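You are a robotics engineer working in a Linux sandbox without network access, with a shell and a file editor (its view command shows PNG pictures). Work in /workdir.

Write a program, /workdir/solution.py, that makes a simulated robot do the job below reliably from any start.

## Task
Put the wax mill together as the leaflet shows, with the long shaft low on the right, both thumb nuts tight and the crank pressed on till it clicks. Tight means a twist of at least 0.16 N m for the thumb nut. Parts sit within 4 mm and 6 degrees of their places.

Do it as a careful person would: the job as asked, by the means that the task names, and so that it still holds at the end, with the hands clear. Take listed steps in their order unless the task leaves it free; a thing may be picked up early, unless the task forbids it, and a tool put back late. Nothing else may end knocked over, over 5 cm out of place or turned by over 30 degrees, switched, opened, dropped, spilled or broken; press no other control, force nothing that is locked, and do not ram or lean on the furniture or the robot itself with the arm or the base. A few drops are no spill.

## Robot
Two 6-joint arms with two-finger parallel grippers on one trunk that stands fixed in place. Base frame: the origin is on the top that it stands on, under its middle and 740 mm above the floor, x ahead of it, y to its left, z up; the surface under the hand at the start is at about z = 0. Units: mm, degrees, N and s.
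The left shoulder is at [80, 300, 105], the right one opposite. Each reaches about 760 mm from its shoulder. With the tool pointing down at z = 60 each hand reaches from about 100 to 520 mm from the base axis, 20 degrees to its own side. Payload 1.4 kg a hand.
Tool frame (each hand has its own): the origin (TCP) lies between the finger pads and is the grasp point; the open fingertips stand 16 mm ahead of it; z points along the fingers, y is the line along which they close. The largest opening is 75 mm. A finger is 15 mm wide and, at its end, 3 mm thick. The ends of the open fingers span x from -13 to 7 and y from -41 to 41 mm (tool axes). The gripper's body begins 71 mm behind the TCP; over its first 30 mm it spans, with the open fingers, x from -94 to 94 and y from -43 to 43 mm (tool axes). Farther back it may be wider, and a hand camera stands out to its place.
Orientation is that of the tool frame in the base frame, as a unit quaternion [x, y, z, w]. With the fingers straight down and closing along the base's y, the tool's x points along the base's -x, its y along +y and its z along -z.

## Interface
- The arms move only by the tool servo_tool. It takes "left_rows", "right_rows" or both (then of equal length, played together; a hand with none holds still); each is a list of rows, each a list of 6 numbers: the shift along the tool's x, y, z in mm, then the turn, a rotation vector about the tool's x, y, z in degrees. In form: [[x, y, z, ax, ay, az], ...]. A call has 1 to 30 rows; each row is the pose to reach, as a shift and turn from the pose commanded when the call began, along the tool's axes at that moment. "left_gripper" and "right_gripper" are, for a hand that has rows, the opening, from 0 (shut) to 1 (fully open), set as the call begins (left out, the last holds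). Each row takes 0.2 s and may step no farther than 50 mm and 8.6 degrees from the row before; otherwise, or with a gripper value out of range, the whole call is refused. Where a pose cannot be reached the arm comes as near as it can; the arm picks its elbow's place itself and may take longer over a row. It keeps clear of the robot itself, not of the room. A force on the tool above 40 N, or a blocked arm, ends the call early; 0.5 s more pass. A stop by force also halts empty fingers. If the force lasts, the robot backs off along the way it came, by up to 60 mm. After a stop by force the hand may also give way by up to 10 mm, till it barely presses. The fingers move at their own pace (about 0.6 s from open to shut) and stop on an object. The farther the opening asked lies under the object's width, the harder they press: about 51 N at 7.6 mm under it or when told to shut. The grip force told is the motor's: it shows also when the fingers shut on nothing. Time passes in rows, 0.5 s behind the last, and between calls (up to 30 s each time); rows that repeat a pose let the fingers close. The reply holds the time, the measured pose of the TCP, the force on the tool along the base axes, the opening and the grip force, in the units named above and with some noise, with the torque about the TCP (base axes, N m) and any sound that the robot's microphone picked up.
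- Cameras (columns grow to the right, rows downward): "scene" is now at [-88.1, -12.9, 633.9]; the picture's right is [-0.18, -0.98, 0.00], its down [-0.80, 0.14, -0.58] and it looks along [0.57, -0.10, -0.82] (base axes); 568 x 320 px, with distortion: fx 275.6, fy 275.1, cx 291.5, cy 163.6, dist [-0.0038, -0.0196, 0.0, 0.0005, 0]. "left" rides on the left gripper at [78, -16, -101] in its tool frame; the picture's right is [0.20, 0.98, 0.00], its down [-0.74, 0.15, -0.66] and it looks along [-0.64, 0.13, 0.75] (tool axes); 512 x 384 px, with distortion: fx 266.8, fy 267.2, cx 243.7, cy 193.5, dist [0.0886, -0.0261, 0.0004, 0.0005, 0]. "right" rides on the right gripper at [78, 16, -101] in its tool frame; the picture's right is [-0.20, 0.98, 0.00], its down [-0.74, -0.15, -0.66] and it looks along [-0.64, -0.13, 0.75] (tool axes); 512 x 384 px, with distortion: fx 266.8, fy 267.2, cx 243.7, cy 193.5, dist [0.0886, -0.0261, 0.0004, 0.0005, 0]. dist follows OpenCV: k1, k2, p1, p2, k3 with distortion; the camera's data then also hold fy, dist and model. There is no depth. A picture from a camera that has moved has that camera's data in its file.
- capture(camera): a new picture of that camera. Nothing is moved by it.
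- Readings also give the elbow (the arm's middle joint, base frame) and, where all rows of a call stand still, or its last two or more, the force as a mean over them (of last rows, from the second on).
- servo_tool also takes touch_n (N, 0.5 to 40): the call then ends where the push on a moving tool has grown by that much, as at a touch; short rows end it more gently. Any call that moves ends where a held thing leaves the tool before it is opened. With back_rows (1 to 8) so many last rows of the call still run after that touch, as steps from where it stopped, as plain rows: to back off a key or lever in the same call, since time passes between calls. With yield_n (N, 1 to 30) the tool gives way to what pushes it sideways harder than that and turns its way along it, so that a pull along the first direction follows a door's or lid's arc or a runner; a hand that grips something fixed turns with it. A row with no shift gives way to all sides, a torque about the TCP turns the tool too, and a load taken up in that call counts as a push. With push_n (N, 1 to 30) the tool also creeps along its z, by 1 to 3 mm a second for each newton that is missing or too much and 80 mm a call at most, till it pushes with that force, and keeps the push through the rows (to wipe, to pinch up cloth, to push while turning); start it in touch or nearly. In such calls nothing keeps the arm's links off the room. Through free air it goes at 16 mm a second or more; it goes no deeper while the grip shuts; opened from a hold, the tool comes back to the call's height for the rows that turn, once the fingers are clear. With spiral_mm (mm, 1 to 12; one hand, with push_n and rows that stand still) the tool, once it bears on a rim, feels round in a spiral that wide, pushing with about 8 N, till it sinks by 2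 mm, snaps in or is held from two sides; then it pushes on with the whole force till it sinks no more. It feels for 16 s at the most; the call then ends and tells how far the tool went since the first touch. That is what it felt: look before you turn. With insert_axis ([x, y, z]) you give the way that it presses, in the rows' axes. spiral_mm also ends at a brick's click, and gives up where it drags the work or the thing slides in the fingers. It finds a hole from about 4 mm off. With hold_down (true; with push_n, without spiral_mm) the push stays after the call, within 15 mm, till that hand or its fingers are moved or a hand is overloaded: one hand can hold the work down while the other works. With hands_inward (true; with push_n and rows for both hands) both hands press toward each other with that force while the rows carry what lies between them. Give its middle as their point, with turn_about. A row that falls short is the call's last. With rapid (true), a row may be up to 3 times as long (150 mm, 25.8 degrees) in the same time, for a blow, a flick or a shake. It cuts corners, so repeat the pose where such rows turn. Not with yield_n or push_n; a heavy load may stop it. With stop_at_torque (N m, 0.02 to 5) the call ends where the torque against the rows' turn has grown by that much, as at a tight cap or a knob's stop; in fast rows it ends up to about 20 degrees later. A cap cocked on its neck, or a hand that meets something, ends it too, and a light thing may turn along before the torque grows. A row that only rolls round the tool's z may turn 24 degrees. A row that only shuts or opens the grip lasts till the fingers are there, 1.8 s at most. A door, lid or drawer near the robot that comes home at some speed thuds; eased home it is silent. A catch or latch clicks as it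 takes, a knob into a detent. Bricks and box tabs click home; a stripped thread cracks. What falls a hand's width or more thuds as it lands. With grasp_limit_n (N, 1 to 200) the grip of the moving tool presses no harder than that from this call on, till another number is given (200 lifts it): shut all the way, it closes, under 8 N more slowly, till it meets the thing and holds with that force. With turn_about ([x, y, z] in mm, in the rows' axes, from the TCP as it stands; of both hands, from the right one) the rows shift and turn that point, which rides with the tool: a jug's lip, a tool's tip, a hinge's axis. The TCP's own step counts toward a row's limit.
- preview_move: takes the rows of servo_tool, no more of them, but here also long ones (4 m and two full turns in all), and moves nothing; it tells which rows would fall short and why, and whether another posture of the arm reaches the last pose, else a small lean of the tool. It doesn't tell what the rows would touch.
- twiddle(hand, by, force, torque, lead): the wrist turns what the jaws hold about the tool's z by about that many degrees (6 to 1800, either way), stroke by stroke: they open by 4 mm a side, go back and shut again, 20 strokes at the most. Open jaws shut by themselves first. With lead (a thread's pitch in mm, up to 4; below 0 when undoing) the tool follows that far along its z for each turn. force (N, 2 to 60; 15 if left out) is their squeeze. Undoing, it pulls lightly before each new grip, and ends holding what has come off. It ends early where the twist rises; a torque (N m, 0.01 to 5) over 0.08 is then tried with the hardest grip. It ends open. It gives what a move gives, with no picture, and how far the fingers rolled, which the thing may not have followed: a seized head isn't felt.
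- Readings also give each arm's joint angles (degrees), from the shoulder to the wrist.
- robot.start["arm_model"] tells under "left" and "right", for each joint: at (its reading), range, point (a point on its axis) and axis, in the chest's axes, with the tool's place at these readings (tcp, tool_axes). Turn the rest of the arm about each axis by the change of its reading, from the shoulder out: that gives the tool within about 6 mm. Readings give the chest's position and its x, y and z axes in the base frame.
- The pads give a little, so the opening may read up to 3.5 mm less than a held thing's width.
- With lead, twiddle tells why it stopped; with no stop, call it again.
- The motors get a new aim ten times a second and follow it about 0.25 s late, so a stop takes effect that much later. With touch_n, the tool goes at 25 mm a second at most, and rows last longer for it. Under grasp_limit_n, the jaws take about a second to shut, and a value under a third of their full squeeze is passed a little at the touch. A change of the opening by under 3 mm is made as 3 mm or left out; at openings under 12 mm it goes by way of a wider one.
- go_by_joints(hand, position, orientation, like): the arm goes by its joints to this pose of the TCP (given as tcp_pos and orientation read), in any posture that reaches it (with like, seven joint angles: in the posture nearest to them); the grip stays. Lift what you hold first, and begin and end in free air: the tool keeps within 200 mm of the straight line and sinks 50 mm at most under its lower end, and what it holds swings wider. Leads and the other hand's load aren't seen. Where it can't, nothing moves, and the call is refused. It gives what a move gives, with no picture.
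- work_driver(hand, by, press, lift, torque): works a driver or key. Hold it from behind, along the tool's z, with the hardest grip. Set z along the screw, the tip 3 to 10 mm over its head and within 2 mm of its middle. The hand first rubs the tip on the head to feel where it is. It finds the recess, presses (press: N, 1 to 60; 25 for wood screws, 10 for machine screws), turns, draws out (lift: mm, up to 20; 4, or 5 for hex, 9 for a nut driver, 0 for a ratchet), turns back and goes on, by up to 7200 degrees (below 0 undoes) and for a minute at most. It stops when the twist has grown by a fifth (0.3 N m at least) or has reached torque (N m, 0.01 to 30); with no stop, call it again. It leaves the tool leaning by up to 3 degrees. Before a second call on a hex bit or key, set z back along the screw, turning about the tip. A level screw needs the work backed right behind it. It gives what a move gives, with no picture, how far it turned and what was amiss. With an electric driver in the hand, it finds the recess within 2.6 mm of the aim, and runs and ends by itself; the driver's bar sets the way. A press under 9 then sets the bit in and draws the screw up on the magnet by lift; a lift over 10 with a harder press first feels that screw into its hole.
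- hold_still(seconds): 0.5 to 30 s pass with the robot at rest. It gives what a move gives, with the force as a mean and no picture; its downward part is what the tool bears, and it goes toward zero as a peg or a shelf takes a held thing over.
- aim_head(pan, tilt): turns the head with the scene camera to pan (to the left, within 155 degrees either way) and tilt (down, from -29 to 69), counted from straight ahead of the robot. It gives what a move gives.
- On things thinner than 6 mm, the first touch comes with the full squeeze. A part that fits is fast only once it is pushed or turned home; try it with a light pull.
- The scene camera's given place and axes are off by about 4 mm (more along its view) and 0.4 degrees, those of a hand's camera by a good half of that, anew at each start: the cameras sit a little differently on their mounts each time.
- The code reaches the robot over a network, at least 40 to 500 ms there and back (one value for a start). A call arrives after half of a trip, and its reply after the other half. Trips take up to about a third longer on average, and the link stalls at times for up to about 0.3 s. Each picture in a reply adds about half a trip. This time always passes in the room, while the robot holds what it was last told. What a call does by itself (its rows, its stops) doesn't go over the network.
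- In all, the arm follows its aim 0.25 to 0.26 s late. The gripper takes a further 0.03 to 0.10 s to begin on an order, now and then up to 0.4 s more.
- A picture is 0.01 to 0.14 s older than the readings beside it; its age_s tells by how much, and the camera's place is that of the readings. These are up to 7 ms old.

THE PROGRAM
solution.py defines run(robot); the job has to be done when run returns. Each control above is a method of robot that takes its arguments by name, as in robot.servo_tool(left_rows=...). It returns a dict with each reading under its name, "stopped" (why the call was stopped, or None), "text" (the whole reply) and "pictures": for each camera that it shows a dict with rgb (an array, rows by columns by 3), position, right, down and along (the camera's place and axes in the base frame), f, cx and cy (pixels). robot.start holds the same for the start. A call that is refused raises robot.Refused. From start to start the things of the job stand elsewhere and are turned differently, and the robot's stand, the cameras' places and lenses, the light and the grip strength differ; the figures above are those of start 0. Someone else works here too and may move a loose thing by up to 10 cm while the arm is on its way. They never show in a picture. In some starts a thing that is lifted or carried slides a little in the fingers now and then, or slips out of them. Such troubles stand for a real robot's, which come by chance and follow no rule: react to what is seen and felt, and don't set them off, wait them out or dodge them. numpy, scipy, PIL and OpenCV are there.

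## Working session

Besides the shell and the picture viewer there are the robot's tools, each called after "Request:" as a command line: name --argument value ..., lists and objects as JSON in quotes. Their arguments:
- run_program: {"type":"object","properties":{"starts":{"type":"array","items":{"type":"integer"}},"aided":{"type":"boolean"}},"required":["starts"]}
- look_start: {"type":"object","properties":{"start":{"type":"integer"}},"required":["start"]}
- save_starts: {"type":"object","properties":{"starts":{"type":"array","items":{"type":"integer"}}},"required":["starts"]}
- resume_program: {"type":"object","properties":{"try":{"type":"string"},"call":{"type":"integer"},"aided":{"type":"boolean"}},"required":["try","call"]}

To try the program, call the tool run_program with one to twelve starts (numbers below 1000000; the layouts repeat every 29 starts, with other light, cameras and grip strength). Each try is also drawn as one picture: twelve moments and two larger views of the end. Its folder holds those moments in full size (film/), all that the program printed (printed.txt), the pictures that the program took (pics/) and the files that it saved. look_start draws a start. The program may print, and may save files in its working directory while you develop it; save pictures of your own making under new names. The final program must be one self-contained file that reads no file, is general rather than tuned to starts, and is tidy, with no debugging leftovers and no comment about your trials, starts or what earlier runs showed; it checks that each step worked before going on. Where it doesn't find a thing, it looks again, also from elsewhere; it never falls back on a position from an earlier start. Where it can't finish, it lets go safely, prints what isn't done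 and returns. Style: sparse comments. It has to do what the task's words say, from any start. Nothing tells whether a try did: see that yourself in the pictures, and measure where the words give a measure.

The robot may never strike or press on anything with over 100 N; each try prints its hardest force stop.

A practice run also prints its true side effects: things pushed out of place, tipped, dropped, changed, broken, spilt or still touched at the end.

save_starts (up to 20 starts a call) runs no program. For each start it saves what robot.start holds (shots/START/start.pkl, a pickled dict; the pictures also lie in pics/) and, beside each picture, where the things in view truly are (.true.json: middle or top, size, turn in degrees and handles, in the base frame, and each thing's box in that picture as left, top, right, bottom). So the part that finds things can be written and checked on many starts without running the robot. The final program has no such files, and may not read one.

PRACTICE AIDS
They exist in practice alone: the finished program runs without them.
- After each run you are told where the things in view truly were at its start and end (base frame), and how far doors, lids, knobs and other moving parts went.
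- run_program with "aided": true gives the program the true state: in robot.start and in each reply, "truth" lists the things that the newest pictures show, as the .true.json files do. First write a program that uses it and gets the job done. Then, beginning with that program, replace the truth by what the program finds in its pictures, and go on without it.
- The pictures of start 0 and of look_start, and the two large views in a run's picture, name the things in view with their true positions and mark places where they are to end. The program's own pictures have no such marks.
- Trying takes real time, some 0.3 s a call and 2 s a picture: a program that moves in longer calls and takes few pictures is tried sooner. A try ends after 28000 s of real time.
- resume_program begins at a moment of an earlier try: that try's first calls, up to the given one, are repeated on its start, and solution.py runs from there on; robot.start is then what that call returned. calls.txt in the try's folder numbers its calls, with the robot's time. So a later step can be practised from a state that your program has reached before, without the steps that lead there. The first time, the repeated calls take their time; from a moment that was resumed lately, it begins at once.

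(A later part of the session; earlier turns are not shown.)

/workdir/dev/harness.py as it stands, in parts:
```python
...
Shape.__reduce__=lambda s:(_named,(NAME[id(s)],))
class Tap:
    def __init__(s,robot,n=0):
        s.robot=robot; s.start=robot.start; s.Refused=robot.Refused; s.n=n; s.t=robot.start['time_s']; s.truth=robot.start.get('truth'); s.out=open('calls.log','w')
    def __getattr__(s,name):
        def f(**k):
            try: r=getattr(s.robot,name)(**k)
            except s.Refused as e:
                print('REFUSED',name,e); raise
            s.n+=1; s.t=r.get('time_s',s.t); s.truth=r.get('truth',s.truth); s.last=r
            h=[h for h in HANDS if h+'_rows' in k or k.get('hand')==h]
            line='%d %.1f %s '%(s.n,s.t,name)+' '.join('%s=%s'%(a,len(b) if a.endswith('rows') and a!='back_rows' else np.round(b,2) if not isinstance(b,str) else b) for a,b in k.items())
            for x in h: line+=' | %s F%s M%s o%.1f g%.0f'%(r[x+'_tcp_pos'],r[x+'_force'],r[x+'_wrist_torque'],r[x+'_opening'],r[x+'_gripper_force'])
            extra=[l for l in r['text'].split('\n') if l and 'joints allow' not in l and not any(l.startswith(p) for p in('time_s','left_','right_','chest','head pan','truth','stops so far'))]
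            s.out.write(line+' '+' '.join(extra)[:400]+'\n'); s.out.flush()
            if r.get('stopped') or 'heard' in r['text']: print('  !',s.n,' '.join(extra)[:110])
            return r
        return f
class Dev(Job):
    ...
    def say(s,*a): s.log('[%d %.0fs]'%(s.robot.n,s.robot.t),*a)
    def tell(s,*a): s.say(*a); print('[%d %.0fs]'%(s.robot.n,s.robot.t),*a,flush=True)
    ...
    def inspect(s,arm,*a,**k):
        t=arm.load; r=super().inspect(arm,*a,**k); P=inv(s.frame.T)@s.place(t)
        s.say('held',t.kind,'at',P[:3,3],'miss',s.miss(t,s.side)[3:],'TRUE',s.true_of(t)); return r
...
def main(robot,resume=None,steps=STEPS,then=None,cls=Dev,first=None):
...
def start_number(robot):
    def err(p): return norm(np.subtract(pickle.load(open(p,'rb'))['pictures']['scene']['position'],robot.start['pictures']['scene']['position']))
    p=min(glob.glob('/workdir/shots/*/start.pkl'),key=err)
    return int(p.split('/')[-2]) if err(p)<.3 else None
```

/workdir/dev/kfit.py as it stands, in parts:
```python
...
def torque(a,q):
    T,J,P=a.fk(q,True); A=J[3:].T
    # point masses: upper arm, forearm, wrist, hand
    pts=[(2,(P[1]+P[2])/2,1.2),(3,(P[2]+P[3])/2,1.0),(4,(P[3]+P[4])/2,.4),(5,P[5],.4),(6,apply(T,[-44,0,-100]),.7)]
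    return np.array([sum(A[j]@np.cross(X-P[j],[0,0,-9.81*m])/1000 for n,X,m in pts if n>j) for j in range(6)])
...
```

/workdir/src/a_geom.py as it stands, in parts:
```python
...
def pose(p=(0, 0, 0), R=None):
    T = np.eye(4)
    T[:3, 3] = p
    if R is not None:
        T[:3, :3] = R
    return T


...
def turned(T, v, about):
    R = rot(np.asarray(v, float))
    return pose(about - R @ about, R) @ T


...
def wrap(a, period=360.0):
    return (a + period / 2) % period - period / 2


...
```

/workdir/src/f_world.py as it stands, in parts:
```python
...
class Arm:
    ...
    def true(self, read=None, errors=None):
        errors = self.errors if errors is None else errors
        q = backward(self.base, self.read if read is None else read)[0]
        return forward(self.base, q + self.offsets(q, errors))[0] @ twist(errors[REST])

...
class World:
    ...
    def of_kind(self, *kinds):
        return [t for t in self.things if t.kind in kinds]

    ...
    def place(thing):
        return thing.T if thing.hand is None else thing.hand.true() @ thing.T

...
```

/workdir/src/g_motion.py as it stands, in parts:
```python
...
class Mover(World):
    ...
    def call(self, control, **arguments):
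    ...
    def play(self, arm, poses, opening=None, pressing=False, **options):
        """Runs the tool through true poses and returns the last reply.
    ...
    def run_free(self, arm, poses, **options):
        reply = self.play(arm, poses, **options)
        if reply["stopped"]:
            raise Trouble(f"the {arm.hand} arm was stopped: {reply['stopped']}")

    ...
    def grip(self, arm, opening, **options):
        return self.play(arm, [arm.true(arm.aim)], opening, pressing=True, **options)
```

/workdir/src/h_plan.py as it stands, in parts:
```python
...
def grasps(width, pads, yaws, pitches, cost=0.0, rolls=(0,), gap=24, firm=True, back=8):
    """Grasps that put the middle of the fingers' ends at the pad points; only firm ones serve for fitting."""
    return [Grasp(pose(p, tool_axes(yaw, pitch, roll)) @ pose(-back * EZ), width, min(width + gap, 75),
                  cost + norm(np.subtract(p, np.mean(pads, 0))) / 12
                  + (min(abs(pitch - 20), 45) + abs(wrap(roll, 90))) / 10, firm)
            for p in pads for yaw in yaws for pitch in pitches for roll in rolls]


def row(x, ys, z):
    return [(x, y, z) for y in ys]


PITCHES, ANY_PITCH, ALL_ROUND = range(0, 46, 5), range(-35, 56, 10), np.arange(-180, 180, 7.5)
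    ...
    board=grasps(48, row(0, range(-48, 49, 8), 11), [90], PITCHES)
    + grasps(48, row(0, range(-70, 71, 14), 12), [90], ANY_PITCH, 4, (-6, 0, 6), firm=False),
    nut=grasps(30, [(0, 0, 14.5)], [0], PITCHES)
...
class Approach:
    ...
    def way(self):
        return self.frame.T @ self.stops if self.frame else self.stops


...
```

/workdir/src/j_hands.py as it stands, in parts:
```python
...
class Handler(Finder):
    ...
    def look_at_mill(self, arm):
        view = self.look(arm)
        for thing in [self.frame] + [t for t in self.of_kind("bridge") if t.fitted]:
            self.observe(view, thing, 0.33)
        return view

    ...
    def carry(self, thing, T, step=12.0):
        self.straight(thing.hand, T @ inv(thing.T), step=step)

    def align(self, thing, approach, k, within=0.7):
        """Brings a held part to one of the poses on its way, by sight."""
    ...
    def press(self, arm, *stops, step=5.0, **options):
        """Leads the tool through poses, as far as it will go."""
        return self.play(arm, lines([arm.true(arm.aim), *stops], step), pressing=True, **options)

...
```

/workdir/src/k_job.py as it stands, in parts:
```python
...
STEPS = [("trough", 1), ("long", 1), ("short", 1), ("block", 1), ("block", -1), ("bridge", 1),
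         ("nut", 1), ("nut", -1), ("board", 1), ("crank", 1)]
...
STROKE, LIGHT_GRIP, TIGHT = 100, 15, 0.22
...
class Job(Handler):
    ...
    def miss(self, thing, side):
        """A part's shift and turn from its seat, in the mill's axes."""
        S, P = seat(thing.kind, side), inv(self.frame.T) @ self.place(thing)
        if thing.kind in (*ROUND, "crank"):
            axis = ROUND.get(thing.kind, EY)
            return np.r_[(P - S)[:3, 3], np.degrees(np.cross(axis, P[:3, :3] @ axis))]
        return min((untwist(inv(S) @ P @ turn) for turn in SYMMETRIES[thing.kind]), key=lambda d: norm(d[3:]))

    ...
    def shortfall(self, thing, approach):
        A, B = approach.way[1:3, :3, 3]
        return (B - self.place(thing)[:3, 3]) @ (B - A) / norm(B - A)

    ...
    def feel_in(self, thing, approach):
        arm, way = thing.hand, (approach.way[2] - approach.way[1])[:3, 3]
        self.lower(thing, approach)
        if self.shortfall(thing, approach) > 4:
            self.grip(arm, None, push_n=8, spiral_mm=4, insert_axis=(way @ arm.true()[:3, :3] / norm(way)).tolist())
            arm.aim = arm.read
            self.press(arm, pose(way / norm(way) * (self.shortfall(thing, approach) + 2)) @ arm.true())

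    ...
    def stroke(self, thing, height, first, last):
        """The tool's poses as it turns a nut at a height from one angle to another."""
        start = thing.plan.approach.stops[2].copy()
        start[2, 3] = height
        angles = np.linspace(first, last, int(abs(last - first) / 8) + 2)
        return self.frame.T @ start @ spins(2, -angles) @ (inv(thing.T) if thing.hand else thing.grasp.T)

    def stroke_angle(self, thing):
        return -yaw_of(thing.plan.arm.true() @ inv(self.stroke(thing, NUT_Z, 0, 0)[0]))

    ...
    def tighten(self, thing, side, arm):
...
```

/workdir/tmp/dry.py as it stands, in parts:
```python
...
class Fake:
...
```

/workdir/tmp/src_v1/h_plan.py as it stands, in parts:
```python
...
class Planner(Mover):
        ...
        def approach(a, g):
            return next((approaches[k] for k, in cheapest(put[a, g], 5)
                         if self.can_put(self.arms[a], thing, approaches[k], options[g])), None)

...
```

View /workdir/tmp/a.png

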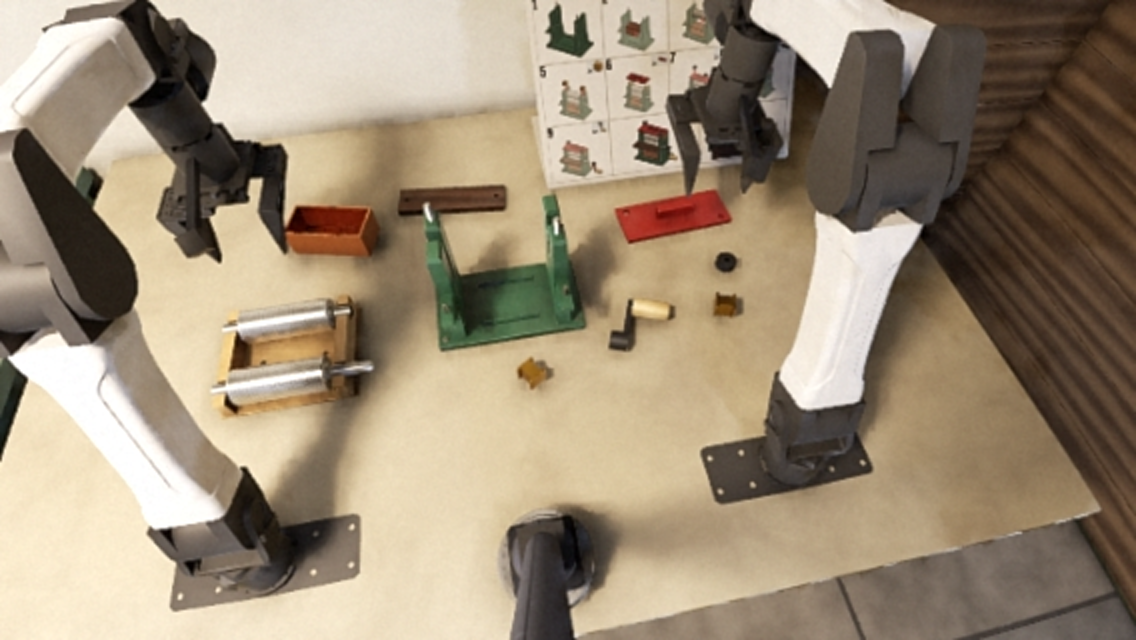

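```bash
cd /workdir; python3 - <<'E'
def sub(f,a,b,n=1):
    s=open(f).read(); assert s.count(a)>=1,(f,a); open(f,'w').write(s.replace(a,b) if n==0 else s.replace(a,b,n))
sub('src/h_plan.py','''    + grasps(48, row(0, range(-70, 71, 14), 12), [90], ANY_PITCH, 4, (-6, 0, 6), firm=False),''',
'''    + grasps(48, row(0, range(-70, 71, 14), 12), [90], [*ANY_PITCH, 40, 50], 4, (-6, 0, 6), 15, False),''')
E
./py tmp/t.py "[19]" board
cat > dev/exp1.py <<'E'
from harness import *
class Exp(Dev):
    mode=''
    def approaches(s,kind,side):
        A=super().approaches(kind,side)
        return [a for a in A if a.cost>6] if kind=='board' and not any(t.fitted for t in s.of_kind('bridge')) else A
    def twist_now(s,thing,arm):
        r=arm.true()[:3,3]-s.place(thing)[:3,3]
        return round(arm.torque[2]+np.cross(r,arm.force)[2]/1000,3)
    def caught(s,thing):
        arm=thing.hand; low=arm.true(); m=s.miss(thing,s.side)
        s.press(arm,pose(7*EZ)@low); s.tell('pull rise %.1f'%(arm.true()-low)[2,3],'F',arm.force,'miss',m[:3])
        ok=(arm.true()-low)[2,3]<3.5
        if ok or norm(m[:2])<1.5:
            s.press(arm,low if ok else pose(-3*EZ)@low); return True
        return False
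    def creep(s,thing,arm,height,limit,most):
        a0=s.stroke_angle(thing); out=[]; arm.aim=arm.read; T0=arm.true(); c=s.place(thing)[:3,3]
        for d in np.arange(2,most+1,2):
            if a0+d>112: break
            T=turned(T0,-d*EZ,c); r=s.play(arm,[T,T,T],pressing=True); M=s.twist_now(thing,arm)
            out.append('%d/%.1f:%.2f'%(d,s.stroke_angle(thing)-a0,M))
            if 'heard' in r['text']: out.append('HEARD'); s.cracked=True; break
            if M>limit: break
        s.say('creep from %.0f'%a0,' '.join(out)); return s.twist_now(thing,arm)
    def turn_nut(s,thing,arm,height,side,count):
        if count>=30: s.grip(arm,0,grasp_limit_n=HARDEST)
        r=s.play(arm,s.stroke(thing,height-.5,0,STROKE)[1:],pressing=True,stop_at_torque=TIGHT); M=s.twist_now(thing,arm)
        s.say('stroke',count,'h %.1f'%height,'angle %.0f'%s.stroke_angle(thing),'M',M,'F',arm.force,'g',arm.squeeze,r['stopped'])
        if not r['stopped']: return False
        s.call('hold_still',seconds=.5); s.tell('stop at stroke',count,'h %.1f angle %.0f'%(height,s.stroke_angle(thing)),'M',M,s.twist_now(thing,arm))
        M=s.creep(thing,arm,height,.3,12)
        if 'strip' in s.mode and side==-1 and M>.15:
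            s.cracked=False
            for _ in range(5):
                s.grip(arm,0,grasp_limit_n=HARDEST); s.tell('strip M',s.creep(thing,arm,height,3,60))
                if s.cracked: break
                s.run_free(arm,[arm.true()]*3+list(s.stroke(thing,height,s.stroke_angle(thing),0)),opening=44)
                s.look_at_mill(arm)
            return True
        return M>.15
    def insert(s,thing,approach):
        if 'spiral' in s.mode and thing.kind in('bridge','board'):
            thing.T=inv(thing.hand.true())@pose((2.2,1.5,0))@s.place(thing); s.carry(thing,approach.way[1]); s.carry(thing,approach.way[1])
            s.feel_in(thing,approach); s.inspect(thing.hand,True); s.tell('felt in, short %.1f'%s.shortfall(thing,approach))
            if s.shortfall(thing,approach)<3: return
            s.press(thing.hand,approach.way[1]@inv(thing.T)); s.align(thing,approach,1)
        super().insert(thing,approach)
    def crank_extra(s,thing,approach):
        arm=thing.hand; s.tell('crank on, short %.1f'%s.shortfall(thing,approach),'F',arm.force,'clicks',s.clicks)
        if 'handle' in s.mode:
            for y in (7,11,15,19):
                if s.clicks: break
                r=s.press(arm,pose(y*EY)@approach.way[2]@inv(thing.T),step=2); s.inspect(arm,True)
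                s.tell('handle push',y,'short %.1f'%s.shortfall(thing,approach),'F',arm.force)
                if r['stopped']: break
            s.press(arm,pose(3*EY)@approach.way[2]@inv(thing.T))
    def fit(s,kind,side):
        super().fit(kind,side)
        if kind=='nut' and side==-1:
            s.side=1; s.tighten(max(s.of_kind('nut'),key=lambda t:t.T[1,3]),1,None); s.side=-1
EARLY=[('board',1),('long',1),('crank',1),('short',1),('block',1),('block',-1),('bridge',1),('nut',1),('nut',-1)]
MODES={0:('',STEPS),2:('handle',STEPS),5:('',STEPS),10:('handle',STEPS),11:('',STEPS),18:('handle',STEPS),3:('',STEPS),4:('spiral',STEPS),
       7:('strip',STEPS[1:]),14:('strip handle',STEPS[1:]),12:('spiral',EARLY),13:('handle',EARLY)}
def go(robot,wrap=lambda c:c,n=None):
    Exp.mode,steps=MODES[start_number(robot) if n is None else n]; print('mode',Exp.mode)
    main(robot,steps=steps,cls=wrap(Exp))
E
cat > solution.py <<'E'
import sys; sys.path[:0]=['/workdir/dev']
from exp1 import go
def run(robot): go(robot)
E
cat > tmp/dry2.py <<'E'
import dry as D
from exp1 import *
for n in eval(sys.argv[1]):
    D.n=n; go(D.Fake(n),D.dry)
E
./py tmp/dry2.py "[12,14]" 2>&1 | grep -v "^  !" | cut -c1-150 | uniq -f2 | head -40
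```

```text
19 (348,0) board   566   65  173:  r w48 pad(0,-28) pitch50 room 12/20 crowd 0.3/0.6 via 410,-315 | r w48 pad(0,0) pitch20 room 55/34 crowd 0.3/0.0 c6.3 2.3s
mode spiral
[29 51s] felt in, short -3.0
[75 119s] crank on, short -3.0 F [0.  1.2 0.3] clicks 0
[80 126s] poke crank [0. 0. 0. 0. 0. 0.]
[115 174s] TROUBLE no grasp was found for the block ['fetch', 'pick', 'plan', 'plan']
made up trough
made up bridge
made up block
made up nut
[115 174s] TROUBLE no grasp was found for the block ['fetch', 'pick', 'plan', 'plan']
made up trough
made up bridge
made up block
made up nut
[115 174s] TROUBLE no grasp was found for the block ['fetch', 'pick', 'plan', 'plan']
[115 174s] GAVE UP ('block', 1)
[116 178s] end
mode strip handle
[129 200s] stop at stroke 2 h 180.0 angle 100 M -0.014 -0.014
[148 234s] stop at stroke 5 h 180.0 angle 100 M -0.014 -0.014
[167 267s] stop at stroke 8 h 180.0 angle 100 M -0.014 -0.014
[186 301s] stop at stroke 11 h 180.0 angle 100 M -0.014 -0.014
[205 335s] stop at stroke 14 h 180.0 angle 100 M -0.014 -0.014
[224 369s] stop at stroke 17 h 180.0 angle 100 M -0.014 -0.014
[243 403s] stop at stroke 20 h 180.0 angle 100 M -0.014 -0.014
[262 436s] stop at stroke 23 h 180.0 angle 100 M -0.014 -0.014
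[281 470s] stop at stroke 26 h 180.0 angle 100 M -0.014 -0.014
[300 504s] stop at stroke 29 h 180.0 angle 100 M -0.014 -0.014
[322 541s] stop at stroke 32 h 180.0 angle 100 M -0.014 -0.014
[344 578s] stop at stroke 35 h 180.0 angle 100 M -0.014 -0.014
[366 614s] stop at stroke 38 h 180.0 angle 100 M -0.014 -0.014
[388 651s] stop at stroke 41 h 180.0 angle 100 M -0.014 -0.014
[410 688s] stop at stroke 44 h 180.0 angle 100 M -0.014 -0.014
[416 696s] TROUBLE the nut did not get tight ['fit', 'tighten']
[433 726s] stop at stroke 2 h 180.0 angle 100 M -0.014 -0.014
[451 758s] stop at stroke 5 h 180.0 angle 100 M -0.014 -0.014
[470 792s] stop at stroke 8 h 180.0 angle 100 M -0.014 -0.014
[489 826s] stop at stroke 11 h 180.0 angle 100 M -0.014 -0.014
[508 860s] stop at stroke 14 h 180.0 angle 100 M -0.014 -0.014
[527 894s] stop at stroke 17 h 180.0 angle 100 M -0.014 -0.014
```

```bash
cd /workdir; sed -i "s/12:('spiral',EARLY)/16:('spiral',EARLY)/" dev/exp1.py; python3 - <<'E'
def sub(f,a,b,n=1):
    s=open(f).read(); assert s.count(a)>=1,(f,a); open(f,'w').write(s.replace(a,b) if n==0 else s.replace(a,b,n))
sub('dev/harness.py',"            try: r=getattr(s.robot,name)(**k)","            if s.t>s.limit: raise TimeoutError\n            try: r=getattr(s.robot,name)(**k)")
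sub('dev/harness.py',"class Tap:\n","class Tap:\n    limit=1150\n")
E
./py tmp/dry2.py "[13,16]" 2>&1 | grep -v "^  !\|stop at\|get tight" | cut -c1-150 | head -20
```

```text
mode handle
made up nut
[62 96s] crank on, short -3.0 F [ 0.1 -0.3  0.1] clicks 0
[64 98s] handle push 7 short -7.0 F [ 0.1 -0.3  0.1]
[66 99s] handle push 11 short -11.0 F [ 0.1 -0.3  0.1]
[68 100s] handle push 15 short -15.0 F [ 0.1 -0.3  0.1]
[70 102s] handle push 19 short -19.0 F [ 0.1 -0.3  0.1]
[76 110s] poke crank [0. 0. 0. 0. 0. 0.]
Traceback (most recent call last):
  File "/workdir/src/g_motion.py", line 98, in play
    reply = self.call("servo_tool", **{arm.hand + "_rows": rows}, **options)
  File "/workdir/src/g_motion.py", line 63, in call
    reply = getattr(self.robot, control)(**arguments)
  File "/workdir/dev/harness.py", line 18, in f
    if s.t>s.limit: raise TimeoutError
                    ^^^^^^^^^^^^^^^^^^
TimeoutError
[695 1151s] end
mode spiral
[28 49s] felt in, short -3.0
```

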